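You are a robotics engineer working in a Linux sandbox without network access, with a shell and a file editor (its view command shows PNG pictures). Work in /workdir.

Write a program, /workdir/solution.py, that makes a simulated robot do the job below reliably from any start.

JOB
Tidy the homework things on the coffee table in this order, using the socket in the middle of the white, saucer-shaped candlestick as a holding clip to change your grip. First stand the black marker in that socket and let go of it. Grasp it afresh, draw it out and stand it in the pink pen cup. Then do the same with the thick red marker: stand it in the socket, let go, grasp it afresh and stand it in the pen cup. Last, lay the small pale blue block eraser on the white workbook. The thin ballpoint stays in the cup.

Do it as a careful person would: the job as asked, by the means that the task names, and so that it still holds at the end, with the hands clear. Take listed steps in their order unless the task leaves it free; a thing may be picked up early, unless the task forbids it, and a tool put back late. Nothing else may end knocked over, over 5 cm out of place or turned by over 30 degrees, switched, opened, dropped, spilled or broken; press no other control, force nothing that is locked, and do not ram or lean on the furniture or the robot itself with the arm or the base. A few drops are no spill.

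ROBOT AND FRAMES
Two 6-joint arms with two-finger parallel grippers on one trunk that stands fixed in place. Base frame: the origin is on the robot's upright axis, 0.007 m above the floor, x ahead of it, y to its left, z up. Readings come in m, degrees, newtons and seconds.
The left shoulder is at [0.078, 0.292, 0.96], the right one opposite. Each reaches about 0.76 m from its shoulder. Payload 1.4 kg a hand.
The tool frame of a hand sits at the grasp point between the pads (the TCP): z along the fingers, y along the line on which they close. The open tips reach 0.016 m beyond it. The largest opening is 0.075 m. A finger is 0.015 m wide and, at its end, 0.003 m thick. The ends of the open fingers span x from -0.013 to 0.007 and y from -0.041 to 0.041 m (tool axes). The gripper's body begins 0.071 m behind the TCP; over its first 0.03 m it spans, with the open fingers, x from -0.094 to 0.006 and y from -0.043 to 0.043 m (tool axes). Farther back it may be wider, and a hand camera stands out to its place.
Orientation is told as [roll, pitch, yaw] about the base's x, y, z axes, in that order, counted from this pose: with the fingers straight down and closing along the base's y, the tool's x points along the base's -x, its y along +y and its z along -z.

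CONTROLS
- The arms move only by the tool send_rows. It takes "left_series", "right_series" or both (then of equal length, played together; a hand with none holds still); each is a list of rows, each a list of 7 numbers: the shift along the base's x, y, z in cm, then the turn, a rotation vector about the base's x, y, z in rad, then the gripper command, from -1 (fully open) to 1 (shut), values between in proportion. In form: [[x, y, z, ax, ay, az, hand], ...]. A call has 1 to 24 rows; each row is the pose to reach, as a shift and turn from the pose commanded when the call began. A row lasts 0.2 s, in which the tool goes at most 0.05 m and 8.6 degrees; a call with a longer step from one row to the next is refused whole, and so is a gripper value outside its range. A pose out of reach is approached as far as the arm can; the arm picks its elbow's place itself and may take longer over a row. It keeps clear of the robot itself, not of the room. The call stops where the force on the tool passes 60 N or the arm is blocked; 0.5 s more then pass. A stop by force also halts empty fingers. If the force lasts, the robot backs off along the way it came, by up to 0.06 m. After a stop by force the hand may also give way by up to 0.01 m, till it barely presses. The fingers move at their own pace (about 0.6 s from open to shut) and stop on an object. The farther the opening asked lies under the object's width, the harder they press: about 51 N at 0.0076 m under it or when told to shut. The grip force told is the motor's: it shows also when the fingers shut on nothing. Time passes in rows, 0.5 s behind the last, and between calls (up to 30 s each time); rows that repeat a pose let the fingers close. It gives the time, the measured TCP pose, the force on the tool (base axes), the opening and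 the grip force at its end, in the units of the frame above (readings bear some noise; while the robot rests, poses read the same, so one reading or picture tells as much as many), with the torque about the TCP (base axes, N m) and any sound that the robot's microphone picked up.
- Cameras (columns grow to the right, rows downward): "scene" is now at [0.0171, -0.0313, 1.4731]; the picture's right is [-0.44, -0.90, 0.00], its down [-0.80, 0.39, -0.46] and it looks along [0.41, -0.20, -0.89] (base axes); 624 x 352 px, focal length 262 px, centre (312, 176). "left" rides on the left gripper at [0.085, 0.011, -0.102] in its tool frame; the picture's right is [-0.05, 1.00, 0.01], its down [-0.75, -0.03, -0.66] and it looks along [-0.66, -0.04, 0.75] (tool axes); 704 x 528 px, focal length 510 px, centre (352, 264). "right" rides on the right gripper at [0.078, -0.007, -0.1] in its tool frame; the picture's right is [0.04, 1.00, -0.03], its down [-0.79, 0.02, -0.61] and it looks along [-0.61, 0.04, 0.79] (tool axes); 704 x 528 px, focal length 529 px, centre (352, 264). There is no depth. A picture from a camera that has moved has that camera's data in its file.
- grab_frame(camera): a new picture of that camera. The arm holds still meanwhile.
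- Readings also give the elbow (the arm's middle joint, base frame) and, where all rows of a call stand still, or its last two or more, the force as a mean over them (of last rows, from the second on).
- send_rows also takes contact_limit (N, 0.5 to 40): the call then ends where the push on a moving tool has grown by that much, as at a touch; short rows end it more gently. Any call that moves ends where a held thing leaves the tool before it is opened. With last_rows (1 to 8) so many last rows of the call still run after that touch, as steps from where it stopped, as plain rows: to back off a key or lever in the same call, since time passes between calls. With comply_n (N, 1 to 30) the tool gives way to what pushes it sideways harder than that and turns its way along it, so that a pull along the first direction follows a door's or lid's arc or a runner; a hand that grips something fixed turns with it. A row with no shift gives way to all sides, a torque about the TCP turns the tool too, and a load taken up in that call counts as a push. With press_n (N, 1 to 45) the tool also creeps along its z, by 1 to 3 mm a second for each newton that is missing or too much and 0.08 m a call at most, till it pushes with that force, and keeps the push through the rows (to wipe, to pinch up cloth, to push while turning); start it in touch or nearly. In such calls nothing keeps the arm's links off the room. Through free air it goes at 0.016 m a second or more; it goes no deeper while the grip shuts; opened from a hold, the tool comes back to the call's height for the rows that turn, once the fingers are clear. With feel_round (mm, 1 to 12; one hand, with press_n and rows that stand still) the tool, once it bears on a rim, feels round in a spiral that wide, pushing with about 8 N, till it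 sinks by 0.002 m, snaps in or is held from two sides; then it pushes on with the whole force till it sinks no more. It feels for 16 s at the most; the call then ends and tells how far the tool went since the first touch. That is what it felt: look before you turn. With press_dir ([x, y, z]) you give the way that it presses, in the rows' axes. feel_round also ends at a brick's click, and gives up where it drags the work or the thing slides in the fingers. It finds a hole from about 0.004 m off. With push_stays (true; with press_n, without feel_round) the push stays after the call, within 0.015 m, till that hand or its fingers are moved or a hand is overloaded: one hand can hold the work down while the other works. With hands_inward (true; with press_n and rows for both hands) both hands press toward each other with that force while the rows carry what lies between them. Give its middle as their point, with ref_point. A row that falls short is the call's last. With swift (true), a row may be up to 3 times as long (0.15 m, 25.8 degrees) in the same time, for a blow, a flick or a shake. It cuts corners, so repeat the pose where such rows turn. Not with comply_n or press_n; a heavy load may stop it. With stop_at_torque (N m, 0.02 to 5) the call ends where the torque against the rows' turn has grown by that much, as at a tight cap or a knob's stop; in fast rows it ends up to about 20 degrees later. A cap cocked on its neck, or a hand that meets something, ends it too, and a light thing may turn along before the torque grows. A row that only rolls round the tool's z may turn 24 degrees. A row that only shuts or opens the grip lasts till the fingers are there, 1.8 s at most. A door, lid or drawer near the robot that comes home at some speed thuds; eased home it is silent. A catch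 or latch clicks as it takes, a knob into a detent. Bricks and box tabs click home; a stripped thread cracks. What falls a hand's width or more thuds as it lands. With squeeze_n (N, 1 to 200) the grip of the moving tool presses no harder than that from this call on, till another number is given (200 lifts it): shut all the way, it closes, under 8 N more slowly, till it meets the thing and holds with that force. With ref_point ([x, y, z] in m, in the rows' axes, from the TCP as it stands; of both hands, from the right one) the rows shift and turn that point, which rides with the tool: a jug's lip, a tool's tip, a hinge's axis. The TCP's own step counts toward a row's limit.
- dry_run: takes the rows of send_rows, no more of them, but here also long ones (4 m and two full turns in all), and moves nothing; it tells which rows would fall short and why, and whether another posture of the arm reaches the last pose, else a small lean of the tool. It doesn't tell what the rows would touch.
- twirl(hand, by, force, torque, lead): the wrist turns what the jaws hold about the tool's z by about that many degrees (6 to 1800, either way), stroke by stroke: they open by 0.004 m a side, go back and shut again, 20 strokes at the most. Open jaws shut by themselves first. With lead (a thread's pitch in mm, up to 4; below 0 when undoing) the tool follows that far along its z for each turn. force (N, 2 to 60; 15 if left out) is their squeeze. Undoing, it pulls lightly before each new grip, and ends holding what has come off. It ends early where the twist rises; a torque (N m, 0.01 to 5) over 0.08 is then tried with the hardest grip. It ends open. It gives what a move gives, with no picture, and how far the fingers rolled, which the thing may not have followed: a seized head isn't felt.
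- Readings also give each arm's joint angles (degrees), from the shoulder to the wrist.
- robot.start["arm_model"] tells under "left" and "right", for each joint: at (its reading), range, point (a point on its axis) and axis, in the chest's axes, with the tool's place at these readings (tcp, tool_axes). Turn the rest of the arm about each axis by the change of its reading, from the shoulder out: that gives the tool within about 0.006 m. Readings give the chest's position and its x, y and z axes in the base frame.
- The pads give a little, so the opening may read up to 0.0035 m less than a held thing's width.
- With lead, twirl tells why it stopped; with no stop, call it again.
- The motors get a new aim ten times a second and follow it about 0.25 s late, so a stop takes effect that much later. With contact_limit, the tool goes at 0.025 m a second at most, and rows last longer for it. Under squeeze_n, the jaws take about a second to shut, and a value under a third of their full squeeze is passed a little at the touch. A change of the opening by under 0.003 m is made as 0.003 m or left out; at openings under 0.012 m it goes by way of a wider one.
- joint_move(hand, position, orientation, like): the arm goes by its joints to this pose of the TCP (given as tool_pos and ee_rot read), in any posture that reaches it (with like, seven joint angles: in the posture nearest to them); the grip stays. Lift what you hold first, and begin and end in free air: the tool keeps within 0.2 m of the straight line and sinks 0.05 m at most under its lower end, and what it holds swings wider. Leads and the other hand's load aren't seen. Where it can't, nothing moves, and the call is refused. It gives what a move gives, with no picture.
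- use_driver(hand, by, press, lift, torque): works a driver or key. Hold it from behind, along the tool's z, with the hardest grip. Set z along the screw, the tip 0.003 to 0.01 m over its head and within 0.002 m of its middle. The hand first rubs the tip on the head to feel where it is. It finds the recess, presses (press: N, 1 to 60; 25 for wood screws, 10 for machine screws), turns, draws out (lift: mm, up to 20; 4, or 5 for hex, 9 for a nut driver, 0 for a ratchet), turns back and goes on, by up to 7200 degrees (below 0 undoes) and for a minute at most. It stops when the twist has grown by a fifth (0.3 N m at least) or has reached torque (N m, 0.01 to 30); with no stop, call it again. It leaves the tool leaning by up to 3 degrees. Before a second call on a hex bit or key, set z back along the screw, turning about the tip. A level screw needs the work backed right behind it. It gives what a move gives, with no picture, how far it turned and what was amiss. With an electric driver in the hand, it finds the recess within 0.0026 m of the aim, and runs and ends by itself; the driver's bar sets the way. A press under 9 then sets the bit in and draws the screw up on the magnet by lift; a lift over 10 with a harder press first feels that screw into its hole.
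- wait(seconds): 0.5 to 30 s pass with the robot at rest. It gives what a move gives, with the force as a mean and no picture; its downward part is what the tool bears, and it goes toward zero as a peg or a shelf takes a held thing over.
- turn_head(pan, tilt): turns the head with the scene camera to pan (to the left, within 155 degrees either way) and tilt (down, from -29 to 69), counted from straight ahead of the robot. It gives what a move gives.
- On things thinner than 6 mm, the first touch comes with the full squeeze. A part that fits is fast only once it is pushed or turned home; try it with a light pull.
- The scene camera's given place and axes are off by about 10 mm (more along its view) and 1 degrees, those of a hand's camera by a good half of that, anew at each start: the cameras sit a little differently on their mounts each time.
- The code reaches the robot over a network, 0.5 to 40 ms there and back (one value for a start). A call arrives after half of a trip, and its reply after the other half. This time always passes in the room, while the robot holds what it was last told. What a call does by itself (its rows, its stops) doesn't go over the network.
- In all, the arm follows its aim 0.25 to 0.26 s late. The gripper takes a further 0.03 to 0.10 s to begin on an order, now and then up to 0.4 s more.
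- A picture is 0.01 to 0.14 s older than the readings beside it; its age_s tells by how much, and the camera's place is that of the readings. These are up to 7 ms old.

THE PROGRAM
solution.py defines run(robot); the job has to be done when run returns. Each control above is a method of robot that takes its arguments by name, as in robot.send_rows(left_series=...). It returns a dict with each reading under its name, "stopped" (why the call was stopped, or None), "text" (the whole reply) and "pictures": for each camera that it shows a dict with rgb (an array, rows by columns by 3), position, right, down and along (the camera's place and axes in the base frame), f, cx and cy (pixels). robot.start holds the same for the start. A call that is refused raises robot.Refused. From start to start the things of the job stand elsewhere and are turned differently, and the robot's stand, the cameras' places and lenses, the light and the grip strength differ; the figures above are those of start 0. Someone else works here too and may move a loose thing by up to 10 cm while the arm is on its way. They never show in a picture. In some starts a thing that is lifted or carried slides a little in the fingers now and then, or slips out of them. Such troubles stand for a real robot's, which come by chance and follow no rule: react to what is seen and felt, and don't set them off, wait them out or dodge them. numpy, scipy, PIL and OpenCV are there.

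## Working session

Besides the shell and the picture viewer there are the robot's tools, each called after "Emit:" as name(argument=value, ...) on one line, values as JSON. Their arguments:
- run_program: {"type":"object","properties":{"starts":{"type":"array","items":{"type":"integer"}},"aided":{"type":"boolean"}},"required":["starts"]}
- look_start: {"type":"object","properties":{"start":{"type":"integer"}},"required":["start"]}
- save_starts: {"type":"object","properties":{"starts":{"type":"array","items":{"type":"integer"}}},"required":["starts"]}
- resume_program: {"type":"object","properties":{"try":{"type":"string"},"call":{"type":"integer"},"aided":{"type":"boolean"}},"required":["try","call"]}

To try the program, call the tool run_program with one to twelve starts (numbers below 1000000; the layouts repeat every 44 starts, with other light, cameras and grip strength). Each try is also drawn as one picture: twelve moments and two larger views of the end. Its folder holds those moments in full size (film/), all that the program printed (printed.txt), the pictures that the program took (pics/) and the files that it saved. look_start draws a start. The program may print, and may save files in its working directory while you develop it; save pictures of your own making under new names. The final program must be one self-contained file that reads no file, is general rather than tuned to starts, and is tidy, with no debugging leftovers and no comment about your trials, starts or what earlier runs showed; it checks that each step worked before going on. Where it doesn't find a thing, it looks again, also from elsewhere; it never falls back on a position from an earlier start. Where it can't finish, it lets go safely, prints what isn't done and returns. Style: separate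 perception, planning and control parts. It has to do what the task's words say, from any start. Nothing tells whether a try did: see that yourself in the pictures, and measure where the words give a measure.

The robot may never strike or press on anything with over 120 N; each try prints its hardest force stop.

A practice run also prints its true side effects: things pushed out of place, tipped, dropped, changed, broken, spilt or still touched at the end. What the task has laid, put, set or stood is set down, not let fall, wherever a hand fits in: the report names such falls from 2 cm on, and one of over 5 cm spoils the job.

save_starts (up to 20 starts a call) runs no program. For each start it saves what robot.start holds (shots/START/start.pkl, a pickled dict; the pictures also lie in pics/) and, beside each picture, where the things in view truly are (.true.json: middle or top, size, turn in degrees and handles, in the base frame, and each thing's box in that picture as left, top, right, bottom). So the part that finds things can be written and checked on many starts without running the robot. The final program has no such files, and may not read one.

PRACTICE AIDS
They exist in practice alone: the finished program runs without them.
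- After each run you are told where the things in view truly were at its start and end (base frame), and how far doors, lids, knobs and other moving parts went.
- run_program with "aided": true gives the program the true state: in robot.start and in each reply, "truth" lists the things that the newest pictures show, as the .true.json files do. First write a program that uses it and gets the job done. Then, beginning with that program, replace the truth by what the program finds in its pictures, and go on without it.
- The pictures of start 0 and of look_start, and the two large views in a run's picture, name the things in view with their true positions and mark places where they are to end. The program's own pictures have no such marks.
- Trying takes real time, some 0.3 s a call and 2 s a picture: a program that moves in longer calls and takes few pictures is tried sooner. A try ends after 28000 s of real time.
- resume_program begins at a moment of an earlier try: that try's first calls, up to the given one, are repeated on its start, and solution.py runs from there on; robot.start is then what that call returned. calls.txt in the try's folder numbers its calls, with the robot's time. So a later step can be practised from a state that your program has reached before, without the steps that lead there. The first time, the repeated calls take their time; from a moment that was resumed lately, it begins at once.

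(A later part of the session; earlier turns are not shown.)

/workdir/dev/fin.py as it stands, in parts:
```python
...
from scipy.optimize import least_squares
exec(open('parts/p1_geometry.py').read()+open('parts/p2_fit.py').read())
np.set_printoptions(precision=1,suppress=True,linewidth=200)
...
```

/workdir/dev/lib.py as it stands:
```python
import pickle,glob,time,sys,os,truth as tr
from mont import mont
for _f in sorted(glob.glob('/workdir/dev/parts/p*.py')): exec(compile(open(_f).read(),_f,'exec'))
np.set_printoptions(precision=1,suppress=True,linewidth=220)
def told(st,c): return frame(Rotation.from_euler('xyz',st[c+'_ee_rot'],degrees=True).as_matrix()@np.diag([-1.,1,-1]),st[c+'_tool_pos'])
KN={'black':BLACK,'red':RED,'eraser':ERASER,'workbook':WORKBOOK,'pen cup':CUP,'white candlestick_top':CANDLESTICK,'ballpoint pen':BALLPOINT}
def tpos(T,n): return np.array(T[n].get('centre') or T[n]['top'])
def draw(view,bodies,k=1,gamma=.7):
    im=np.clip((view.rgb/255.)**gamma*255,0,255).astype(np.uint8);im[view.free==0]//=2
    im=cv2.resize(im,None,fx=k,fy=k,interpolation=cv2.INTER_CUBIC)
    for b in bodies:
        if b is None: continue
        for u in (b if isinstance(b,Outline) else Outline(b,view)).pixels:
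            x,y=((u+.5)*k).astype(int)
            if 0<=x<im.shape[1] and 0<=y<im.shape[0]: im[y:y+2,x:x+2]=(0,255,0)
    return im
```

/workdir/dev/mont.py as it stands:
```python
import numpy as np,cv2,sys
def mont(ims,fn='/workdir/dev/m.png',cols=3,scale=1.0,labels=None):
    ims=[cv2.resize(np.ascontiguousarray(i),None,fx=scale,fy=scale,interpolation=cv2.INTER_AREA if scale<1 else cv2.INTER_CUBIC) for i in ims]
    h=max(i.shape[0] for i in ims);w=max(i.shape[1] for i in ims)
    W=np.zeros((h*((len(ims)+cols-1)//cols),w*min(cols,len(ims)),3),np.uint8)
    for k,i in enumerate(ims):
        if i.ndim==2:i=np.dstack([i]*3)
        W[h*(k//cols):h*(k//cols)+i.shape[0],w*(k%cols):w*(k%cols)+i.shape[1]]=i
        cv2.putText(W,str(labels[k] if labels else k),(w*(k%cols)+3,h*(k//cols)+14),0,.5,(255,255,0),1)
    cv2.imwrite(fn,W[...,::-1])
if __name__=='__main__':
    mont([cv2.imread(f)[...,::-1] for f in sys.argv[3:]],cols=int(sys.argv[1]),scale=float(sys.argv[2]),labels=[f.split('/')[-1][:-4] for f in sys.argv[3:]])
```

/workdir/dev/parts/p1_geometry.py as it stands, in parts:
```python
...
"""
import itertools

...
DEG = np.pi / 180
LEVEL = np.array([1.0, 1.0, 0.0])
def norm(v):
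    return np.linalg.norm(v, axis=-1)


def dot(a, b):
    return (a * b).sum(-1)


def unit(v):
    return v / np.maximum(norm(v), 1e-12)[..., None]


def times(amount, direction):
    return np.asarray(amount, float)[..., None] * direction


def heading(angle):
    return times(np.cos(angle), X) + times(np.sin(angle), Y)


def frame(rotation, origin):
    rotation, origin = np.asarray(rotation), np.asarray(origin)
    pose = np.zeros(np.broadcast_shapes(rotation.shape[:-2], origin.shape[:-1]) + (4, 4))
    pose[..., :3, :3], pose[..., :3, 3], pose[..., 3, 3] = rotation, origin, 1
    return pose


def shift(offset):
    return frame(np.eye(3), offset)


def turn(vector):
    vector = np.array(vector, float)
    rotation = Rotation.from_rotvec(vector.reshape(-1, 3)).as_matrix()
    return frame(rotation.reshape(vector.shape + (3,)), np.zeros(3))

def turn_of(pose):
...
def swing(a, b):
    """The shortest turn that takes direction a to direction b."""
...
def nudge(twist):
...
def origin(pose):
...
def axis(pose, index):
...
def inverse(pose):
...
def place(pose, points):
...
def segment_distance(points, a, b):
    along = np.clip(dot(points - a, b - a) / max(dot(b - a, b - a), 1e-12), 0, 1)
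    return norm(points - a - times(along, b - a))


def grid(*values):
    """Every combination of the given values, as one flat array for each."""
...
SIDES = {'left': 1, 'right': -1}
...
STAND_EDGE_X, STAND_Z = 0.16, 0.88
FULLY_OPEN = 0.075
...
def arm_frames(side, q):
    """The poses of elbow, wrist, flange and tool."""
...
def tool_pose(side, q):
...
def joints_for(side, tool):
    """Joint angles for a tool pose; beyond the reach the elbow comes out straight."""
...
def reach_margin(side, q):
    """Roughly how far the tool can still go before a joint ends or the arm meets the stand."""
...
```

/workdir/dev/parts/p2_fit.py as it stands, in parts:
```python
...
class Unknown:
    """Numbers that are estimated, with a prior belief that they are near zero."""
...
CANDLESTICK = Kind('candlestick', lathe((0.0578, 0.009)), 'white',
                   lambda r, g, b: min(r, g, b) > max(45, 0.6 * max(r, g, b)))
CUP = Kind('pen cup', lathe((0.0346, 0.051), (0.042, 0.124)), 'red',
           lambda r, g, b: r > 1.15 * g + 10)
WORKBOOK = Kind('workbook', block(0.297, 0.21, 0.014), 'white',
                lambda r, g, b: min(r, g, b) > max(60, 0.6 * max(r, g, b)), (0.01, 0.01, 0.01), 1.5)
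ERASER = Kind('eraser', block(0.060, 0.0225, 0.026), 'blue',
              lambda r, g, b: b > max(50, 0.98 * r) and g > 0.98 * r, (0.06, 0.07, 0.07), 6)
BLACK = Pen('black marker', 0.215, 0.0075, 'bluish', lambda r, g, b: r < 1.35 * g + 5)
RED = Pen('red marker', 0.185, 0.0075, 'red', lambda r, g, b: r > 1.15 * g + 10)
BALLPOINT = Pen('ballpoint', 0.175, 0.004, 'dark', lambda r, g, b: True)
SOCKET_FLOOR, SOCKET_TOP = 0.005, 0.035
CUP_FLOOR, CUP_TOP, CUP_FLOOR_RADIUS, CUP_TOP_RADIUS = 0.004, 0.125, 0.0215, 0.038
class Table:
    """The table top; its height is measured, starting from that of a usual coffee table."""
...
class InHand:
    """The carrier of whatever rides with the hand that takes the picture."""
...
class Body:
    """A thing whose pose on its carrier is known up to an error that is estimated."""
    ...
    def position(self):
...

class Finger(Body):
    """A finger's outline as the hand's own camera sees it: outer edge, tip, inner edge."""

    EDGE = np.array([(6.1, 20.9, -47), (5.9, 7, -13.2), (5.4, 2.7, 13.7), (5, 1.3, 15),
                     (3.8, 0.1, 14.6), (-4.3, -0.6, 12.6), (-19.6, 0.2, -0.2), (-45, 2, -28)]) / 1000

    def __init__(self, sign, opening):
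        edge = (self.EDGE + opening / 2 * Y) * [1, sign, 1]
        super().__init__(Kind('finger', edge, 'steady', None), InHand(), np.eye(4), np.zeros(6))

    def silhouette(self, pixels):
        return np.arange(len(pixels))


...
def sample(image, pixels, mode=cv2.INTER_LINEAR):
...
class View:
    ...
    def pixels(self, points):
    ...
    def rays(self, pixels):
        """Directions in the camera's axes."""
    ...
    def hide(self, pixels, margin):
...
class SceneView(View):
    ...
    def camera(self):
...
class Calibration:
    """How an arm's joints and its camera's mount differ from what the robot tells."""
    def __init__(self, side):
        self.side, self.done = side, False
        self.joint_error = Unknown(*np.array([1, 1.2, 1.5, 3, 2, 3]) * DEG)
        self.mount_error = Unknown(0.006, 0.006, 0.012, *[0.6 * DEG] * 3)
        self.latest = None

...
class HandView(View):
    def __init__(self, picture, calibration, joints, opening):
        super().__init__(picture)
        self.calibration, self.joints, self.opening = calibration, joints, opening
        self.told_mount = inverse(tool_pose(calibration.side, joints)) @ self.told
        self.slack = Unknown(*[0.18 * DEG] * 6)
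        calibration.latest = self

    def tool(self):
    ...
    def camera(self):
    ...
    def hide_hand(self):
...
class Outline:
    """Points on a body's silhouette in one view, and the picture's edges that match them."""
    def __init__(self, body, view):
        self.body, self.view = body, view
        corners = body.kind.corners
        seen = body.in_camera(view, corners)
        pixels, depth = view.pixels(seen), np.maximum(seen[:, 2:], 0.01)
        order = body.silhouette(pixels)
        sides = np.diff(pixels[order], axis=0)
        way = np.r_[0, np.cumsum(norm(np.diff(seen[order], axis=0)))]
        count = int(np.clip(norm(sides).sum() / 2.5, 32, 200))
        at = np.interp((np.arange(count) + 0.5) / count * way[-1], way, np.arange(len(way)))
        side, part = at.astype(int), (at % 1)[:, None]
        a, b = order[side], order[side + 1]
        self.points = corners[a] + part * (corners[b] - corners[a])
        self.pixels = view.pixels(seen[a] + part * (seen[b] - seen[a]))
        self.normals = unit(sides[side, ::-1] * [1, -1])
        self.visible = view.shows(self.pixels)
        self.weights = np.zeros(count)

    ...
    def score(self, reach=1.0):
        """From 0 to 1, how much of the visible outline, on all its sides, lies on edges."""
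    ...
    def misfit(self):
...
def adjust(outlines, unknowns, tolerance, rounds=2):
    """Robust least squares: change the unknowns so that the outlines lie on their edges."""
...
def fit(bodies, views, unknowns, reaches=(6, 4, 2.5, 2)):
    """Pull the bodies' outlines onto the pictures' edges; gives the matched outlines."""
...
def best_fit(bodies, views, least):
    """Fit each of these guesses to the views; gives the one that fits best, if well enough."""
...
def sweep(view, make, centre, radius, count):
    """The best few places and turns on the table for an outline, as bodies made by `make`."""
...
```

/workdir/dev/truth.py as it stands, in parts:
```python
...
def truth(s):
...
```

View /workdir/dev/m.png

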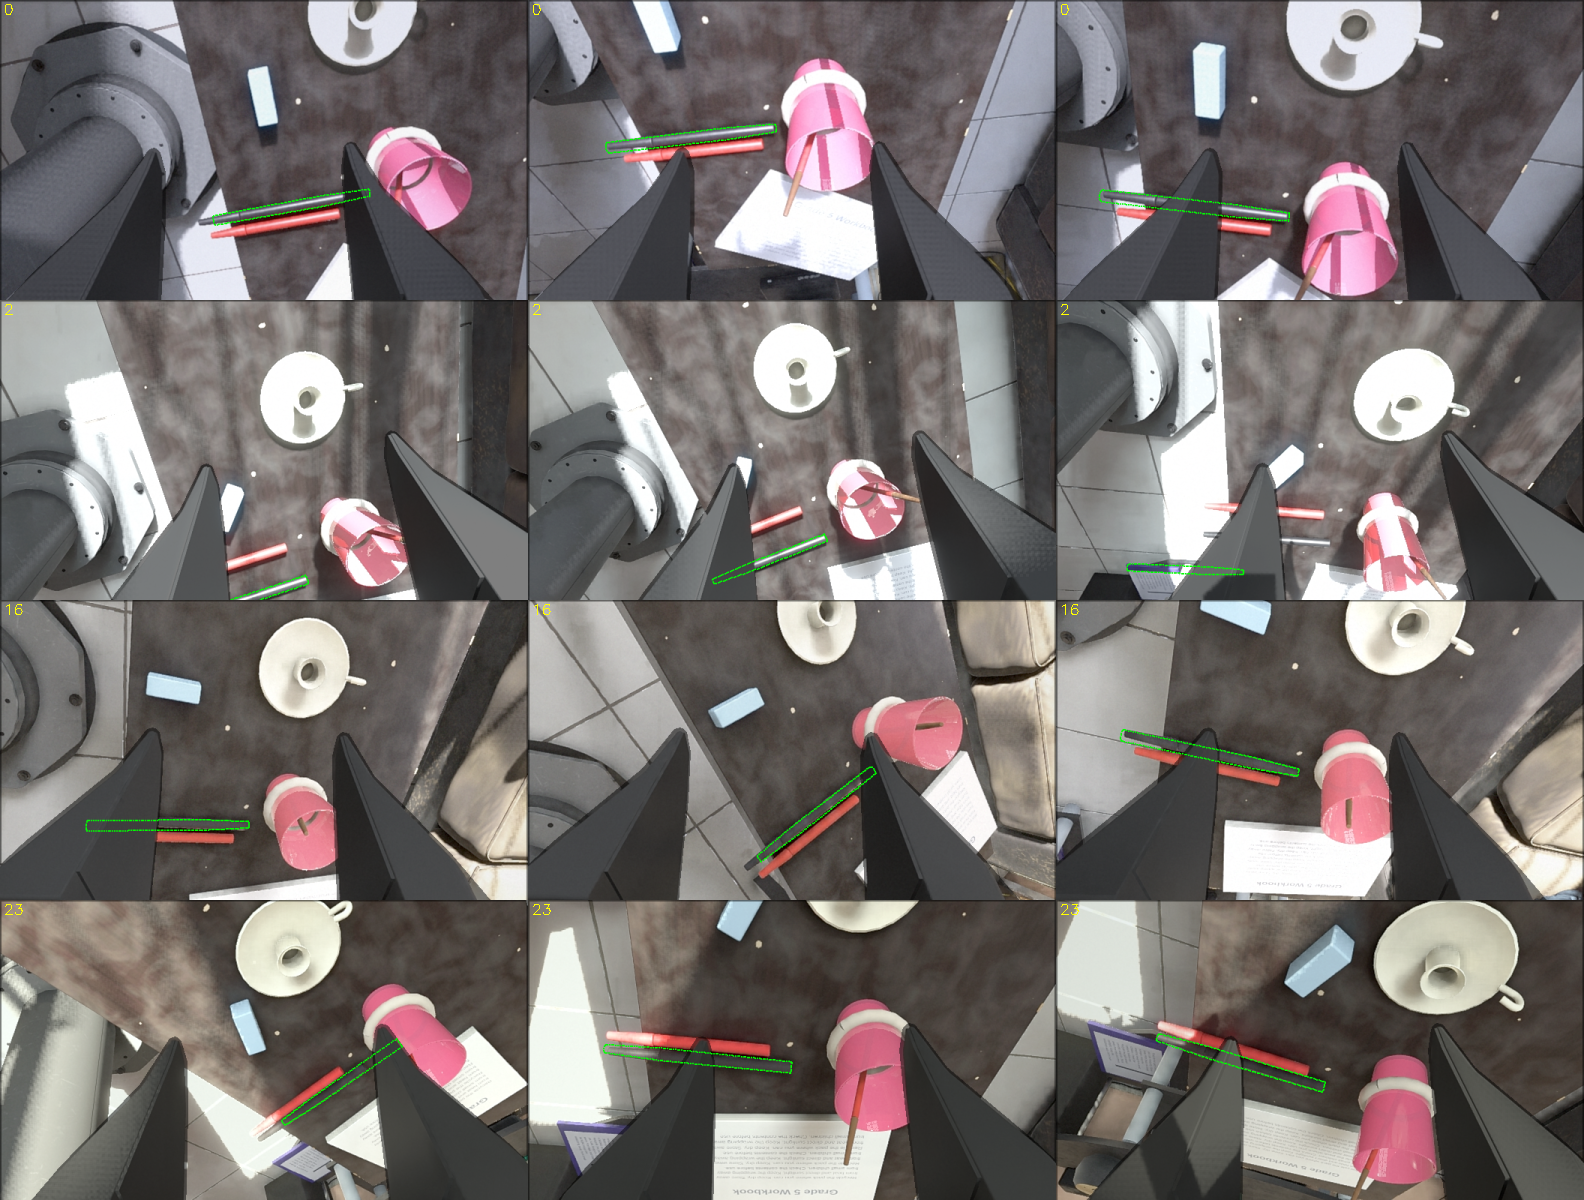

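```bash
cd /workdir/dev/parts
python3 - <<'EOF'
s=open('p2_fit.py').read()
s=s.replace("np.array([1, 1.2, 1.5, 3, 2, 3]) * DEG","np.array([1, 1.3, 2.2, 3.5, 2, 3]) * DEG")
s=s.replace("pixels, depth = view.pixels(seen), np.maximum(seen[:, 2:], 0.01)","pixels = view.pixels(seen)")
s=s.replace("lambda r, g, b: r < 1.35 * g + 5)","lambda r, g, b: max(r, b) < 1.4 * g + 8)")
open('p2_fit.py','w').write(s)
EOF
cat > p3_world.py <<'EOF'


# ======================================================================================
# Perception, 3: where the things are
# ======================================================================================

UNSURE_LIFTS = (-0.05, -0.025, 0.0, 0.025, 0.05)


def raised_cues(pen):
    """Off the table, a pen is seen against light things as well."""
    return [pen.cue, 'dark'] if pen is BLACK else [pen.cue]


def pen_ends(pose, pen):
    """The plain end and the cap end."""
    return place(pose, np.outer([-0.5, 0.5], pen.length * Z))


def footing(body):
    """The level frame under a resting thing."""
    pose = body.pose() @ inverse(body.kind.rest)
    return shift(origin(pose)) @ turn(np.arctan2(pose[1, 0], pose[0, 0]) * Z)


class World:
    """The things' places and the cameras' errors, adjusted together over all sightings."""

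    def __init__(self):
        self.table = Table()
        self.things = {}
        self.sightings = []
        self.supported = []
        self.scene_mount = Unknown(0.01, 0.01, 0.015, *[1 * DEG] * 3)

    def resting(self, kind, position, yaw, play, lift=0.0):
        """A thing that rests on the table; play is how far its height may seem off."""
        guess = shift(position * LEVEL + lift * Z) @ turn(yaw * Z) @ kind.rest
        if isinstance(kind, Pen):
            return Body(kind, self.table, guess, [play, 0.03, 0.03, 0.2, 0.7 * DEG, 0])
        turns = len(kind.yaws) > 1
        return Body(kind, self.table, guess, [0.03, 0.03, play, 3 * play, 3 * play, 0.2 * turns])

    def detect(self, view, kind, centre, radius, lifts=(0.0,), least=0.45):
        """Search the table round a point for a resting thing, in one picture."""
        play = 0.02 if lifts is UNSURE_LIFTS else 0.005
        guesses = []
        for lift in lifts:
            guesses += sweep(view, lambda at, yaw: self.resting(kind, at, yaw, play, lift),
                             centre, radius, 5 if len(lifts) == 1 else 2)
        return best_fit(guesses, [view], least)

    def sighted(self, found, view, same_within):
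        """Take in a detection; tells whether the thing is still where it was believed to be."""
        kind, known = found.kind, self.things.get(found.kind)
        same = (known is not None and known.carrier is self.table
                and ground_gap(found, known) < same_within)
        if not same:
            base = footing(found)
            lift = found.guess[2, 3] - kind.rest[2, 3]
            known = self.resting(kind, origin(base), turn_of(base)[2], 0.001, lift * (0 < lift < 0.02))
            self.things[kind] = known
        elif len(kind.yaws) > 1 and dot(axis(footing(found), 0), axis(footing(known), 0)) < 0:
            found = reverse(found)
        outline, = fit([found], [view], [found.error], reaches=(2.5, 2))
        outline.body = known
        outline.weights *= 1.0 if kind is CANDLESTICK else 0.4
        self.sightings.append(outline)
        return same

    def refine(self):
        """Adjust everything to all sightings, and drop those that don't agree with the rest."""
        while self.sightings:
            unknowns = list(dict.fromkeys(u for s in self.sightings for u in s.unknowns()))
            adjust(self.sightings, unknowns, tolerance=1000, rounds=3)
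            errors = [np.average(s.misfit() ** 2, weights=s.weights + 1e-9) for s in self.sightings]
            if max(errors) < 2.5 ** 2:
                return
            del self.sightings[np.argmax(errors)]

    def standing(self, pen, holder, foot, lean, cap_up):
        """A pen that stands in a holder, with its lower end at foot (holder's axes)."""
        guess = shift(foot + lean * pen.length / 2) @ swing(Z, lean) @ turn(np.pi * X * (not cap_up))
        sigma = [0.004, 0.004, 0.0015, 2.5 * DEG, 2.5 * DEG, 0]
        return Body(pen, self.things[holder], guess, sigma, raised_cues(pen))

    def detect_standing(self, views, pen, holder, cap_up=True, least=0.4):
        """Find how a pen leans in the socket or in the cup."""
        guesses = []
        if holder is CANDLESTICK:
            for tilt in np.arange(0.5, 19, 1.2) * DEG:
                for way in heading(np.arange(0, 2 * np.pi, 1.4 * DEG / tilt)):
                    foot = SOCKET_FLOOR * Z - 0.014 * tilt * way
                    guesses.append((foot, unit(Z + np.tan(tilt) * way)))
        else:
            feet = np.vstack([0 * X, heading(np.arange(8) * 45 * DEG)]) * (CUP_FLOOR_RADIUS - pen.radius)
            for way, foot in itertools.product(heading(np.arange(60) * 6 * DEG), feet + CUP_FLOOR * Z):
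                guesses.append((foot, unit(way * (CUP_TOP_RADIUS - pen.radius) + CUP_TOP * Z - foot)))
        bodies = [self.standing(pen, holder, foot, lean, cap_up) for foot, lean in guesses]
        bodies.sort(key=lambda body: -sum(Outline(body, view).score(3) for view in views))
        return best_fit(bodies[:8], views, least)

    def pens_in(self, holder):
        return [body for body in self.things.values() if getattr(body.carrier, 'kind', None) is holder]

    def capsules(self, without=()):
        """The things as obstacles: (one end, other end, radius)."""
        found = []
        for kind, body in self.things.items():
            pose = body.pose()
            if kind in without:
                continue
            if isinstance(kind, Pen):
                found.append((*pen_ends(pose, kind), kind.radius))
            elif kind is CUP:
                found.append((*place(pose, np.outer([0.03, 0.1], Z)), 0.046))
                if BALLPOINT not in self.things:
                    found.append((*place(pose, np.outer([0.13, 0.13], Z)), 0.068))
            elif kind is CANDLESTICK:
                found.append((*place(pose, np.outer([-0.05, -0.05], Z)), 0.09))
            elif kind is ERASER:
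                found.append((*place(pose, np.outer([-0.022, 0.022], X) + 0.013 * Z), 0.018))
            else:
                for y in np.linspace(-0.093, 0.093, 7):
                    found.append((*place(pose, np.outer([-0.138, 0.138], X) + y * Y), 0.017))
        return found


def reverse(body):
    """The same resting thing, turned end for end."""
    rest = body.kind.rest
    guess = body.local() @ inverse(rest) @ turn(np.pi * Z) @ rest
    return Body(body.kind, body.carrier, guess, body.error.sigma, body.cues)


def ground_gap(a, b):
    """How far apart two estimates of a resting thing are; along a pen it counts less."""
    change = inverse(footing(b)) @ footing(a)
    weights = [0.4, 1, 0] if isinstance(a.kind, Pen) else LEVEL
    return norm(origin(change) * weights) + 0.3 * a.kind.extent().max() * abs(change[1, 0])
EOF
cat > p4_plan.py <<'EOF'


# ======================================================================================
# Planning, 1: free space, routes and viewpoints
# ======================================================================================

RANDOM = np.random.default_rng(0)
FINGERS_DOWN = turn(np.pi * Y)
FINGERTIP = np.array([0.005, 0.0, 0.0155])
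ENOUGH = 0.012  # clearance or reach margin beyond which a plan gets no better

# The hand as balls (x, y, z, radius) in mm; a finger's y counts from its pad. Fingertips and
# loads are meant to touch things, so their balls are smaller by ENOUGH.
FINGER_BALLS = np.array([(2, 1.5, 13, -10), (0, 3, -2, -8), (-16, 3, -2, -8), (0, 6, -22, 4),
                         (-34, 5, -24, 5), (-2, 11, -48, 13), (-32, 9, -50, 13), (-60, 6, -48, 12),
                         (-85, 6, -60, 13), (-4, 13, -72, 14), (-45, 10, -72, 14)]) / 1000
BODY_BALLS = np.array([(x, y, -88, 24) for x in (-76, -44, -12) for y in (-25, 25)]
                      + [(-44, 0, z, 43) for z in (-115, -155, -190)] + [(40, 0, -115, 18)]) / 1000


class Space:
    """The room that one arm has, with its present load and a given opening."""

    def __init__(self, arm, world, opening=None, without=(), load=None):
        self.side, self.floor = arm.side, world.table.height()
        self.capsules = world.capsules(without) + [(0 * Z, 0.85 * Z, 0.09)]
        self.capsules.append((*(np.outer([-0.4, 0.4], Y) + [STAND_EDGE_X - 0.03, 0, STAND_Z]), 0.013))
        other = [origin(f) for f in arm_frames(arm.other.side, arm.other.joints())]
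        self.capsules += [(a, b, 0.065) for a, b in zip(other, other[1:])]
        finger = FINGER_BALLS + [0, (arm.opening if opening is None else opening) / 2, 0, 0]
        balls = [finger, finger * [1, -1, 1, 1], BODY_BALLS, np.r_[origin(arm.mount()), 0.022]]
        load = load or arm.load
        if load:
            extent = load.kind.extent()
            spine = np.outer(np.linspace(-0.5, 0.5, 15), np.eye(3)[extent.argmax()] * np.ptp(extent))
            middle = (load.kind.corners.min(0) + load.kind.corners.max(0)) / 2
            balls.append(np.c_[place(load.local(), spine + middle), np.full(15, extent.min() / 2 - ENOUGH)])
        self.balls = np.vstack(balls)

    def clearance(self, q):
        elbow, wrist, _, tool = arm_frames(self.side, q)
        forearm = np.linspace(origin(elbow), origin(wrist), 5, axis=-2)
        centres = np.concatenate([place(tool, self.balls[:, :3]), forearm], -2)
        distance = centres[..., 2] - self.floor
        for a, b, radius in self.capsules:
            distance = np.minimum(distance, segment_distance(centres, a, b) - radius)
        return (distance - np.r_[self.balls[:, 3], [0.04] * 5]).min(-1)

    def ease(self, *stages, enough=ENOUGH):
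        """For stacks of tool poses: the least of reach margin and clearance over the stages."""
        joints = [joints_for(self.side, poses) for poses in stages]
        ease = np.min([np.minimum(reach_margin(self.side, q) * 2, enough) for q in joints], 0)
        for q in joints:
            open_ = ease > -0.001
            if open_.any():
                ease[open_] = np.minimum(ease[open_], self.clearance(q[open_]))
        return ease

    def route(self, start, goal):
        """Joint waypoints of a short way that keeps well clear, and its least clearance."""
        best = np.linspace(start, goal, 4)
        for count, spread in ((1, 0), (120, 1.0), (60, 0.4), (60, 0.2)):
            paths = np.repeat(best[None], count, 0)
            if spread == 1.0:
                paths[1:, 1:3] = start + times(RANDOM.uniform([0, 0.6], [0.4, 1], (count - 1, 2)), goal - start)
                paths[1:, 1:3] += times(RANDOM.uniform(0, 1, (count - 1, 2)), np.array([0, -35, 25, 10, 0, 0]) * DEG)
            noise = RANDOM.normal(0, np.array([5, 7, 9, 9, 6, 6]) * DEG, (count - 1, 2, 6))
            paths[1:, 1:3] += spread * noise * RANDOM.uniform(0.1, 1, (count - 1, 1, 1))
            q = np.linspace(paths[:, :-1], paths[:, 1:], 10, axis=2).reshape(count, -1, 6)
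            steps = norm(np.gradient(q, axis=1) * [0.5, 0.5, 0.4, 0.25, 0.2, 0.12])
            clearance = self.clearance(q)
            tight = np.maximum(0.055 - clearance, 0) / 0.02
            strained = np.maximum(0.004 - reach_margin(self.side, q), 0) / 0.002
            cost = (steps * (1 + tight ** 4 + strained ** 2)).sum(1)
            best, least = paths[cost.argmin()], clearance[cost.argmin()].min()
            if count == 1 and cost[0] < 1.1 * steps.sum():
                break
        return best[1:], least


def viewpoints(arm, world, points, distances, tilts, count=5000):
    """Reachable joint poses whose picture would show the points.

    Gives the joints, the camera poses and the share of the points in plain view.
    """
    view = arm.blank_view()
    roomy = cv2.erode(view.free, np.ones((25, 25)), borderValue=0)
    middle = (points.min(0) + points.max(0)) / 2
    lean = times(np.tan(RANDOM.uniform(*tilts, count) * DEG), heading(RANDOM.uniform(0, 7, count)))
    ray = unit(lean - Z)
    aim = view.rays(view.centre + RANDOM.uniform([-110, -190], [110, 10], (count, 2)))
    cameras = (shift(middle - times(RANDOM.uniform(*distances, count), ray)) @ swing(-Z, ray) @ FINGERS_DOWN
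               @ turn(times(RANDOM.uniform(-np.pi, np.pi, count), Z)) @ swing(aim, Z))
    tools = cameras @ inverse(arm.mount())
    usable = Space(arm, world).ease(tools, enough=0.05) > 0.03
    cameras, tools = cameras[usable], tools[usable]
    if not len(tools):
        raise Setback('no viewpoint is in reach')
    shown = sample(roomy, view.pixels(place(inverse(cameras), points)), cv2.INTER_NEAREST) > 0
    if CUP in world.things:
        cup = world.things[CUP].position()
        sight = np.linspace(points[None], origin(cameras)[:, None], 12)
        behind = (segment_distance(sight, cup + 0.03 * Z, cup + 0.1 * Z) < 0.05).any(0)
        shown &= ~behind | (norm((points - cup) * LEVEL) < 0.07) & (points[:, 2] > cup[2] + 0.04)
    return joints_for(arm.side, tools), cameras, shown.mean(-1)


def plan_view(arm, world, points, distances=(0.22, 0.42), tilts=(0, 35), unlike=None):
    """Joints for a near, steep view of the points; from another side than the view `unlike`."""
    q, cameras, shown = viewpoints(arm, world, points, distances, tilts)
    offset = origin(cameras) - points.mean(0)
    merit = 6 * shown - 3 * norm(offset) + 3 * unit(offset)[:, 2] - 0.12 * norm(q - arm.joints())
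    if unlike is not None:
        merit += 4 * np.minimum(norm(unit(offset) - unit(origin(unlike.camera()) - points.mean(0))), 0.3)
    return q[merit.argmax()]


def plan_calibration(arm, world, count):
    """Views of the candlestick and the cup from postures that differ as much as possible."""
    points = np.vstack([world.things[CANDLESTICK].corners()[::2], world.things[CUP].corners()[::8]])
    q, _, shown = viewpoints(arm, world, points, (0.25, 0.48), (0, 42), count=12000)
    q = q[shown >= min(0.9, np.quantile(shown, 0.7))]
    chosen = [q[norm(q - arm.joints()).argmin()]]
    while len(chosen) < count:
        gaps = norm((q[:, None] - chosen) * [1.5, 1.5, 1.2, 1, 1, 0.45]).min(1)
        chosen.append(q[gaps.argmax()])
    tours = np.array([[chosen[0], *rest] for rest in itertools.permutations(chosen[1:])])
    return tours[abs(np.diff(tours, axis=1)).max(-1).sum(1).argmin()]


def parked(side):
    return np.array([SIDES[side] * 48, 22, 108, 38, 0, 0]) * DEG


# ======================================================================================
# Planning, 2: grips and places
# ======================================================================================

class Grips:
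    """Tool poses in a thing's frame, how much each is disliked, and each one's ease later on."""

    def __init__(self, poses, dislike):
        self.poses, self.dislike = poses, dislike
        self.later = {side: np.full(len(poses), ENOUGH) for side in SIDES}


def pen_grip(height, slant, pad):
    """The tool's pose on a pen that rises along z from the origin; slant 0 is from above."""
    return shift(times(height, Z)) @ turn(times(np.pi - slant, Y)) @ turn(np.pi * Z) @ shift(-pad)


def lying_grips(pen, end, height, slant, bank):
    """Grips on a lying pen, in its footing; height counts from the plain (1) or cap end (-1)."""
    pad = FINGERTIP - pen.radius * (times(np.cos(slant), X) + times(np.sin(slant), Z))
    upright = pen_grip(height, slant, pad)
    lying = turn(times((1 - end) * np.pi / 2, Z)) @ pen.rest @ shift(-pen.length / 2 * Z)
    return lying @ turn(times(bank, Z)) @ upright, upright


def socket_stances(world):
    """Poses for the lower end of a pen in the socket, and how much each is disliked."""
    leans = np.vstack([0 * X] + [tilt * DEG * heading(np.arange(6) * 60 * DEG) for tilt in (3, 6)])
    lean, spin = grid(np.arange(len(leans)), np.arange(0, 360, 6) * DEG)
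    floor = world.things[CANDLESTICK].position() + SOCKET_FLOOR * Z
    return shift(floor) @ turn(leans[lean]) @ turn(times(spin, Z)), 0.3 * norm(leans[lean]) ** 2


def socket_ease(space, tools):
    return space.ease(tools, shift(0.06 * Z) @ tools, shift(0.03 * Z) @ tools @ shift(-0.04 * Z))


def grips_for_socket(arms, world, pen):
    """Grips on a lying marker from which the hand can turn it upright and see its lower end."""
    heights = np.arange(pen.length - 0.095, pen.length - 0.044, 0.01)
    slants = np.arange(50, 81, 6) * DEG
    end, bank, height, slant = grid([1, -1], np.array([-9, 0, 9]) * DEG, heights, slants)
    poses, upright = lying_grips(pen, end, height, slant, bank)
    grips = Grips(poses, 0.003 * (end < 0) + 0.012 * abs(bank) + 0.03 * (slant - 63 * DEG) ** 2
                  + 0.04 * abs(height - heights[1]))
    stances, dislike = socket_stances(world)
    for side, arm in arms.items():
        space = Space(arm, world, 0.06, without=[pen])
        tools = stances @ upright[:len(heights) * len(slants), None]
        grips.later[side] = np.tile((socket_ease(space, tools) - dislike).max(1), 6)
    return grips


def grips_for_carrying(kind):
    """Grips from above on a lying marker or on the eraser."""
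    if kind is ERASER:
        end, slant, bank = grid([0, np.pi], np.arange(-40, 41, 10) * DEG, np.array([-8, 0, 8]) * DEG)
        poses = (shift(0.007 * Z) @ turn(times(end, Z)) @ turn(times(bank, X)) @ turn(times(slant, Y))
                 @ FINGERS_DOWN @ shift([0.002, 0, -0.015]))
        return Grips(poses, 0.004 * abs(slant) + 0.02 * abs(bank))
    end, off, slant, bank = grid([1, -1], [-0.03, 0, 0.03], np.array([55, 70, 85, 100]) * DEG,
                                 np.array([-9, 0, 9]) * DEG)
    return Grips(lying_grips(kind, end, kind.length / 2 + off, slant, bank)[0],
                 0.04 * abs(off) + 0.012 * abs(bank) + 0.002 * abs(slant - 75 * DEG))


def lowering_ease(space, tools):
    return space.ease(tools, shift(0.05 * Z) @ tools)


def workbook_spots(world):
    """Footings for the eraser well inside the workbook, and how much each is disliked."""
    x, y, yaw = grid(np.linspace(-0.09, 0.09, 7), np.linspace(-0.05, 0.05, 5), np.arange(0, 360, 20) * DEG)
    spots = shift(np.c_[x, y, 0 * x + WORKBOOK.extent()[2]]) @ turn(times(yaw, Z))
    return footing(world.things[WORKBOOK]) @ spots, 0.06 * np.hypot(x, 1.5 * y)


def grips_for_workbook(arms, world):
    grips = grips_for_carrying(ERASER)
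    spots, dislike = workbook_spots(world)
    for side, arm in arms.items():
        space = Space(arm, world, 0.045, without=[ERASER, WORKBOOK])
        grips.later[side] = (lowering_ease(space, spots @ grips.poses[:, None]) - dislike).max(1)
    return grips


def pick_opening(world, kind):
    """Wide for tolerance, but narrow where the fingers must pass close to a neighbour."""
    if kind is ERASER:
        return 0.045
    middle = world.things[kind].position()
    gap = min(segment_distance(middle, a, b) - radius for a, b, radius in world.capsules([kind]))
    return float(np.clip(2 * gap - 0.014, 0.023, 0.036))


def pick_merits(arm, world, kind, footings, grips):
    """For each footing and grip, how good it is to pick the thing up so with this arm."""
    space = Space(arm, world, pick_opening(world, kind), without=[kind])
    later = grips.later[arm.side]
    merits = np.full((len(footings), len(later)), -1.0)
    if (later > 0).any():
        ease = lowering_ease(space, footings[:, None] @ grips.poses[later > 0])
        merits[:, later > 0] = np.minimum(ease, later[later > 0]) + 0.2 * (ease + later[later > 0] - 2 * ENOUGH)
    return merits - grips.dislike - 0.001 * (not arm.calibration.done)


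def plan_pick(arms, world, kind, grips):
    """The best (merit, arm, grip) for a thing as it lies."""
    here = footing(world.things[kind])[None]
    options = [(pick_merits(arm, world, kind, here, grips)[0], arm) for arm in arms.values()]
    merits, arm = max(options, key=lambda option: option[0].max())
    return merits.max(), arm, grips.poses[merits.argmax()]


def free_spots(world, kind, count):
    """Footings clear of the other things, between places where the table is known to bear."""
    hull = cv2.convexHull(np.array(world.supported, np.float32)[:, :2].copy())
    tries = RANDOM.uniform(hull.min((0, 1)), hull.max((0, 1)), (30 * count, 2))
    inside = np.array([cv2.pointPolygonTest(hull, tuple(p), True) for p in tries]) > 0.005
    centres = np.c_[tries[inside], np.full(inside.sum(), world.table.height())]
    spots = shift(centres) @ turn(times(RANDOM.uniform(-np.pi, np.pi, len(centres)), Z))
    spine = place(spots, np.outer(np.linspace(-0.5, 0.5, 11), kind.extent().max() * X) + 0.008 * Z)
    room = np.min([segment_distance(spine, a, b) - r for a, b, r in world.capsules([kind])], (0, 2))
    roomy = np.argsort(-np.minimum(room, 0.025), kind='stable')[:count]
    return spots[roomy], room[roomy]


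def plan_relay(arms, world, kind, grips):
    """The best (merit, arm, grip, footing) to lay a thing where the wanted grip is in reach."""
    spots, room = free_spots(world, kind, 400)
    onward = np.max([pick_merits(arm, world, kind, spots, grips).max(1) for arm in arms.values()], 0)
    onward = np.minimum(onward, room - 0.012) + 0.03 * np.minimum(room - 0.05, 0)
    promising = np.argsort(-onward)[:150]
    spots, onward = spots[promising], onward[promising]
    carrying = grips_for_carrying(kind)
    options = []
    for arm in arms.values():
        merits = pick_merits(arm, world, kind, np.r_[footing(world.things[kind])[None], spots], carrying)
        stages = np.broadcast_arrays(merits[:1], merits[1:], onward[:, None])
        merits = 0.8 * np.min(stages, 0) + 0.2 * np.mean(stages, 0)
        spot, grip = np.unravel_index(merits.argmax(), merits.shape)
        options.append((merits.max(), arm, carrying.poses[grip], spots[spot]))
    return max(options, key=lambda option: option[0])


def cup_stances(world, pen, count=6):
    """Poses for a pen's lower end in the cup, clear of wall and other pens, and their dislike."""
    foot_way, foot_out, top_way, top_out = grid(np.arange(12) * 30 * DEG, [0.003, 0.007, 0.0105],
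                                                np.arange(18) * 20 * DEG, [0.008, 0.016, 0.022])
    foot = times(foot_out, heading(foot_way)) + CUP_FLOOR * Z
    lean = unit(times(top_out, heading(top_way)) + CUP_TOP * Z - foot)
    stances = shift(world.things[CUP].position() + foot) @ swing(Z, lean)
    spine = place(stances, np.outer(np.linspace(0.006, 0.23, 30), Z))
    room = np.minimum(CUP_FLOOR_RADIUS + 0.002 - foot_out, CUP_TOP_RADIUS - 0.002 - top_out) - pen.radius
    for other in world.pens_in(CUP):
        distance = segment_distance(spine, *pen_ends(other.pose(), other.kind)).min(1)
        room = np.minimum(room, distance - pen.radius - other.kind.radius)
    dislike = 0.01 * np.arccos(lean[:, 2]) - room
    best = [np.where(top_way == way, dislike, 1).argmin() for way in np.unique(top_way)]
    best = sorted(best, key=lambda i: dislike[i])[:count]
    stance, spin = grid(best, np.arange(0, 360, 12) * DEG)
    return stances[stance] @ turn(times(spin, Z)), 1.5 * (dislike[stance] - dislike.min())


CUP_HOVER = CUP_TOP + 0.025


def cup_ease(space, stances, grip):
    return space.ease(stances @ shift(CUP_HOVER * Z) @ grip, stances @ grip)


def lower_end(body):
    """The frame at a standing pen's lower end, with z up along the pen."""
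    low, high = sorted(pen_ends(body.pose(), body.kind), key=lambda end: end[2])
    return shift(low) @ swing(Z, unit(high - low))


def plan_regrasp(arms, world, pen):
    """The best (merit, arm, grip) near the top of the pen in the socket, with the cup in mind."""
    slants = np.array([0, 10, 20, 32, 44, 56, 66]) * DEG
    hides_end = np.exp(-((slants - 38 * DEG) / (14 * DEG)) ** 2)
    upright = pen_grip(pen.length - 0.026 + 0 * slants, slants, np.array([-0.004, 0, 0.004]))
    grips = turn(times(np.arange(0, 360, 10) * DEG, Z)) @ upright[:, None]
    foot = lower_end(world.things[pen])
    stances, dislike = cup_stances(world, pen)
    options = []
    for arm in arms.values():
        space = Space(arm, world, 0.045, without=[pen])
        later = (cup_ease(space, stances, upright[:, None]) - dislike).max(1)[:, None]
        now = space.ease(foot @ grips, foot @ grips @ shift(-0.06 * Z), shift(origin(foot) + 0.06 * Z) @ grips)
        twist = norm(joints_for(arm.side, foot @ grips)[..., 4:])
        merits = (0.8 * np.minimum(now, later) + 0.1 * (now + later) - 0.0005 * twist
                  - (0.005 * hides_end + 0.001 * abs(slants - 10 * DEG))[:, None]
                  - 0.002 * (not arm.calibration.done))
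        options.append((merits.max(), arm, grips.reshape(-1, 4, 4)[merits.argmax()]))
    return max(options, key=lambda option: option[0])
EOF
cat > p5_control.py <<'EOF'


# ======================================================================================
# Control
# ======================================================================================

class Setback(Exception):
    """A step did not go as planned; the job looks again and decides what to do."""


class Arm:
    """Moves one arm in true coordinates, allowing for its calibration and its joints' friction."""

    FRICTION_LAG = np.array([0.12, 0.5, 0.3, 0.2, 0.25, 0.35]) * DEG

    def __init__(self, robot, side):
        self.robot, self.side, self.calibration = robot, side, Calibration(side)
        self.other = self.load = None
        self.grip, self.lag = -1.0, np.zeros(6)
        self.note(robot.start)
        self.look(robot.start['pictures'].get(side))

    def note(self, reply):
        rotation = Rotation.from_euler('xyz', reply[self.side + '_ee_rot'], degrees=True)
        told = frame(rotation.as_matrix(), reply[self.side + '_tool_pos']) @ FINGERS_DOWN
        self.told_joints = joints_for(self.side, told)
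        self.opening = reply[self.side + '_gripper_width']

    def joints(self):
        return self.told_joints + self.calibration.offset()

    def pose(self):
        return tool_pose(self.side, self.joints())

    def mount(self):
        return self.calibration.latest.mount()

    def look(self, picture=None):
        picture = picture or self.robot.grab_frame(camera=self.side)['pictures'][self.side]
        view = HandView(picture, self.calibration, self.told_joints, self.opening)
        self.calibration.latest = view
        if self.calibration.done:
            view.hide_hand()
        return view

    def blank_view(self):
        """The latest view with only the hand, as it is now, masked: for planning the next."""
        view = copy.copy(self.calibration.latest)
        view.free, view.opening = np.ones_like(view.free), self.opening
        view.hide_hand()
        if self.load:
            view.hide(Outline(self.load, view).pixels, margin=4)
        return view

    def send(self, changes):
        """Play rows, each given as a shift and a rotation vector from where the call begins."""
        rows = [[*map(float, np.r_[100 * moved, turned]), self.grip] for moved, turned in changes]
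        reply = self.robot.send_rows(**{self.side + '_series': rows})
        self.note(reply)
        if self.load and self.opening < 0.006:
            self.load = None
            raise Setback('the thing slipped out of the fingers')
        if reply['stopped']:
            raise Setback(f"the {self.side} arm stopped: {reply['stopped']}")

    def follow(self, waypoints, pace=1.0):
        """Go through joint waypoints; the command leads each joint by its friction lag."""
        corners = np.vstack([self.joints(), waypoints]) - self.calibration.offset()
        fine = np.linspace(corners[:-1], corners[1:], 40, axis=1).reshape(-1, 6)
        poses = tool_pose(self.side, fine)
        steps = inverse(poses[:-1]) @ poses[1:]
        rows = np.r_[0, np.cumsum(np.maximum(norm(origin(steps)) / 0.033, norm(turn_of(steps)) / (6 * DEG)))]
        eased = np.interp(np.linspace(0, 1, int(rows[-1] / pace) + 3), [0, 0.2, 0.8, 1], [0, 0.13, 0.87, 1])
        path = np.transpose([np.interp(eased * rows[-1], rows, column) for column in fine.T])
        commands = [path[0] + self.lag]
        for before, q in zip(path, path[1:]):
            self.lag = np.clip(self.lag + 12 * (q - before), -self.FRICTION_LAG, self.FRICTION_LAG)
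            commands.append(q + self.lag)
        poses = tool_pose(self.side, np.array(commands + commands[-1:]))
        for first in range(0, len(poses) - 1, 24):
            start, part = poses[first], poses[first + 1:first + 25]
            self.send(zip(origin(part) - origin(start), turn_of(part @ inverse(start))))
        self.lag = np.clip(commands[-1] - self.told_joints, -self.FRICTION_LAG, self.FRICTION_LAG)

    def glide(self, goal, pace=0.5):
        """Go in a straight line."""
        start = self.pose()
        part = np.linspace(0, 1, 7)[1:]
        poses = turn(times(part, turn_of(goal @ inverse(start)))) @ start
        poses[:, :3, 3] = origin(start) + times(part, origin(goal) - origin(start))
        self.follow(joints_for(self.side, poses), pace)

    def settle(self, goal, point=0 * Z, within=0.0012):
        """Glide to a pose and correct till a point of the tool is level with where it should be."""
        for _ in range(3):
            self.glide(goal)
            miss = origin((self.pose() - goal) @ shift(point))
            if norm(miss * [1, 1, 0.4]) < within:
                return

    def touch_down(self, gap, beyond, direction=-Z):
        """Go on till the tool or its load is borne; gives how much deeper than `gap` that was."""
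        start, sent, step = origin(self.pose()), 0.0, gap + 0.003
        while True:
            count = int(step / 0.004) + 1
            self.send([(direction * step * (i + 1) / count, 0 * Z) for i in range(count)])
            sent += step
            gone = dot(origin(self.pose()) - start, direction)
            if sent - gone > 0.0055:
                self.send([(-direction * (sent - gone), 0 * Z)])
                return gone - gap
            if gone > gap + beyond:
                return gone - gap
            step = 0.004

    def open(self, opening=FULLY_OPEN):
        self.load = None
        if abs(opening - self.opening) > 0.002 or self.grip == 1:
            self.grip = float(1 - 2 * opening / FULLY_OPEN)
            self.send([(0 * Z, 0 * Z)] * 3)

    def grasp(self, body):
        """Shut the fingers on a thing and note how it sits between them."""
        self.grip = 1.0
        self.send([(0 * Z, 0 * Z)] * 4)
        width = body.kind.extent()[1]
        if not width - 0.007 < self.opening < width + 0.006:
            raise Setback(f'the fingers did not shut on the {body.kind.name}')
        held = inverse(self.pose()) @ body.pose()
        if isinstance(body.kind, Pen):
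            along = unit(axis(held, 2) * [1, 0, 1])
            held = frame(np.transpose([np.cross(Y, along), Y, along]), origin(held) * [1, 0, 1])
        self.load = Held(body.kind, held)
EOF
python3 - <<'EOF'
s=open('p2_fit.py').read()
s=s.replace("        calibration.latest = self\n","")
s=s.replace('''class Finger(Body):''','''class Held(Body):
    """A thing between the pads: it can slide along them and turn about their line."""

    def __init__(self, kind, held):
        self.pivot = frame(held[:3, :3], 0.006 * Z)
        sigma = [0.0015, 0.0005, 0.004, 0.7 * DEG, 4 * DEG, 0]
        super().__init__(kind, InHand(), inverse(self.pivot) @ held, sigma, raised_cues(kind))

    def local(self):
        return self.pivot @ nudge(self.error.value) @ self.guess


class Finger(Body):''')
open('p2_fit.py','w').write(s)
s=open('p1_geometry.py').read()
s=s.replace("import itertools","import copy\nimport itertools")
s=s.replace('''    along = np.clip(dot(points - a, b - a) / max(dot(b - a, b - a), 1e-12), 0, 1)
    return norm(points - a - times(along, b - a))''','''    offset, length = points - a, norm(b - a)
    along = offset @ unit(b - a)
    nearest = np.clip(along, 0, length)
    return np.sqrt(abs(np.einsum('...i,...i', offset, offset) + nearest * (nearest - 2 * along)))''')
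open('p1_geometry.py','w').write(s)
EOF
cd ..; cat > t_plan.py <<'EOF'
from lib import *
class R: pass
def setup(s):
    T=tr.truth(s);r=R();r.start=tr.start(s);A={k:Arm(r,k) for k in SIDES};A['left'].other=A['right'];A['right'].other=A['left']
    for k,a in A.items(): a.told_joints=parked(k)
    W=World();W.table.error.value[0]=T['coffee table']['foot_top_z'][1]-.43
    for n,k in KN.items():
        if k is BALLPOINT or n not in T: continue
        W.things[k]=W.resting(k,tpos(T,n),np.radians(T[n]['yaw']-(90 if n in('red','black','eraser') else 0)),.001);W.supported.append(tpos(T,n))
    W.supported+=list(W.things[CANDLESTICK].corners())
    return T,A,W
if __name__=='__main__':
  for s in range(int(sys.argv[1]),44,2):
    T,A,W=setup(s);o=f'{s:2d}';t=time.time()
    for k in (BLACK,RED,ERASER):
        if k not in W.things: continue
        g=grips_for_workbook(A,W) if k is ERASER else grips_for_socket(A,W,k)
        m,a,G=plan_pick(A,W,k,g);o+=f' | {a.side[0]}{m*1000:5.1f} {"D" if G[0,0]<0 and k is not ERASER else " "}{np.degrees(np.arcsin(-G[2,2])):2.0f}'
        if m<.004:
            m,a,G,S=plan_relay(A,W,k,g);o+=f' relay {a.side[0]}{m*1000:4.1f}'
        else:o+=' '*12
        if k is not ERASER:
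            W.things[k]=W.standing(k,CANDLESTICK,.005*Z,unit(Z+.22*heading(s)),True);m,a,G=plan_regrasp(A,W,k);o+=f' re {a.side[0]}{m*1000:4.1f} {np.degrees(np.arccos(-G[2,2])):2.0f}';del W.things[k]
    print(o,'%.0fs'%(time.time()-t))
EOF
export OMP_NUM_THREADS=1; (python3 t_plan.py 0 > o0 &  python3 t_plan.py 1 > o1; wait; sort -n o0 o1)
```

```text
 0 | l 11.0  62             re l 2.0 20 | l  7.4  61             re l-2.9  0 | r  8.2  50             1s
 1 | r  7.7  50             re l 3.1 20 | r  2.6  49 relay r10.8 re l-2.2  0 | r  9.6  70             1s
 2 | l  5.8  61             re l-5.2 10 | l 10.6  62             re l-5.2 10 | r  8.9  60             1s
 3 | r 11.0  62             re r 2.7 20 | r 10.6  56             re r-3.0 10 | r  9.6  70             1s
 4 | l 11.0  62             re l 1.1 20 | l  7.4  61             re l-2.7 10 | r  9.6  70             1s
 5 | l 11.0  62             re l 3.0 20 | l 11.0  62             re l-2.9 10 | r-93.0  77 relay l10.5 1s
 6 | l 11.0  62             re l 2.7 20 | l 11.0  62             re l-2.5 10 | r  8.2  50             1s
 7 | l  1.3  77 relay r 9.7 re l 3.0 20 | l-28.6  72 relay r10.6 re l-2.4  0 2s
 8 | l  8.7  61             re l-5.1 10 | l-42.8  61 relay r10.3 re l-5.2  0 | r  8.9  60             1s
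 9 | l 11.0  62             re l 3.3 20 | l 11.0  62             re l-2.9 10 | r  9.6  70             1s
10 | l  6.8  55             re l-5.5 10 | l  8.4  56             re l-5.9 10 | r  8.9  60             1s
11 | l 11.0  62             re l 3.3 20 | l 11.0  62             re l-3.7 20 | l -4.3  49 relay l-2.7 1s
12 | l 11.0  62             re l 2.7 20 | l 11.0  62             re l-2.8  0 | r-77.1  49 relay l 9.2 1s
13 | r-11.2 D62 relay l 5.9 re r 3.3 20 | r-11.4 D68 relay r-5.9 re r-2.4  0 | l -8.2  90 relay l-5.6 3s
14 | l 11.0  62             re l 1.5 20 | l 11.0  62             re l-3.2 10 | r-10.5  70 relay l 9.2 1s
15 | l 11.0  62             re l 3.2 20 | l 11.0  62             re l-2.3 10 | l  4.7  50             1s
16 | l  8.7  61             re l-4.3 32 | l-12.8  61 relay r10.2 re l-5.3 10 | r -9.3  90 relay l 8.6 1s
17 | l-16.5  72 relay r 8.0 re l 2.9 20 | l-58.3  66 relay r 9.0 re l-2.4  0 | r 11.0  90             2s
18 | l 11.0  62             re l-1.4 44 | l 11.0  62             re l-6.1 10 | r  4.7  50             1s
19 | l 11.0  62             re l 2.8 20 | l  9.2  68             re l-2.7  0 | r  6.1  59             1s
20 | l 11.0  62             re l 1.4 20 | l 11.0  62             re l-5.1 20 | r -8.9  90 relay l 9.1 1s
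21 | l 10.8  68             re l 3.3 20 | l 10.8  68             re l-3.2  0 | l  1.2  50 relay l11.0 1s
22 | l 11.0  62             re l 2.9 10 | l 11.0  62             re l-2.7 nan | r-82.7  77 relay l 9.8 1s
23 | r 11.0  62             re r 2.8 20 | r 10.6  56             re r-3.7 20 | r 11.0  90             1s
24 | l  7.4  61             re l 0.6 20 | l 11.0  62             re l-6.2 10 | r -9.5  80 relay l 9.2 1s
25 | l 11.0  62             re l 2.7 20 | l 11.0  62             re l-2.7  0 | r-13.1  59 relay l11.0 1s
26 | l 11.0  62             re l-0.7 44 | l  7.3  61             re l-5.5 10 | r  8.2  50             1s
27 | r  6.2  56             re l 2.6 20 | l  5.9  72             re l-2.2  0 | r 11.0  90             1s
28 | l 11.0  62             re l 1.6 20 | l  9.4  62             re l-3.0 10 | r  9.6  70             1s
29 | l -8.6  77 relay r 9.7 re l 3.3 20 | l  9.9  74             re l-2.5 10 | r 11.0  90             2s
30 | l 11.0  62             re l 3.0 20 | l 11.0  62             re l-3.5 10 | l  1.3  50 relay l 9.2 1s
31 | l  7.3  66             re l-0.8 44 | l  7.4  61             re l-5.0 56 | r  8.9  60             1s
32 | l-11.2 D49 relay l 5.7 re r 3.4 20 | r-11.2 D62 relay l 5.6 re r-1.9 10 | l -8.2  90 relay l-5.6 2s
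33 | r 10.9  62             re r 2.6 20 | r 11.0  62             re r-3.7 10 | r 11.0  90             1s
34 | l 10.4  68             re l 3.4 20 | l 10.4  68             re l-3.6 20 | r-85.9  69 relay l11.0 1s
35 | l 11.0  62             re l 0.9 20 | l 11.0  62             re l-2.5 10 | r-14.9  69 relay l10.3 1s
36 | l 11.0  62             re l 3.2 20 | l 11.0  62             re l-2.6 10 | l  1.3  50 relay l 9.0 1s
37 | l 11.0  62             re l-5.6 32 | l 11.0  62             re r-6.2 10 | r -8.2  90 relay l10.4 1s
38 | l 11.0  62             re l 2.8 20 | l 11.0  62             re l-2.4 10 | l  6.7  60             1s
39 | l  8.4  55             re l-5.5 10 | l  5.6  55             re l-5.5 10 | r  8.2  50             0s
40 | l 10.8  68             re l 3.4 20 | l 10.8  68             re l-2.3 10 | r  8.2  50             1s
41 | l  9.8  56             re l-5.4 10 | l  9.8  56             re l-5.4 10 | r  6.0  50             0s
42 | r  9.6  56             re r 2.7 20 | r  8.1  50             re r-3.4  0 | r -8.8  77 relay l-5.6 1s
43 | l  7.0  66             re l 2.8 20 | l 11.0  62             re l-2.5  0 | r-43.3  59 relay l11.0 1s/workdir/dev/t_plan.py:23: RuntimeWarning: invalid value encountered in arccos
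  W.things[k]=W.standing(k,CANDLESTICK,.005*Z,unit(Z+.22*heading(s)),True);m,a,G=plan_regrasp(A,W,k);o+=f' re {a.side[0]}{m*1000:4.1f} {np.degrees(np.arccos(-G[2,2])):2.0f}';del W.things[k]
```

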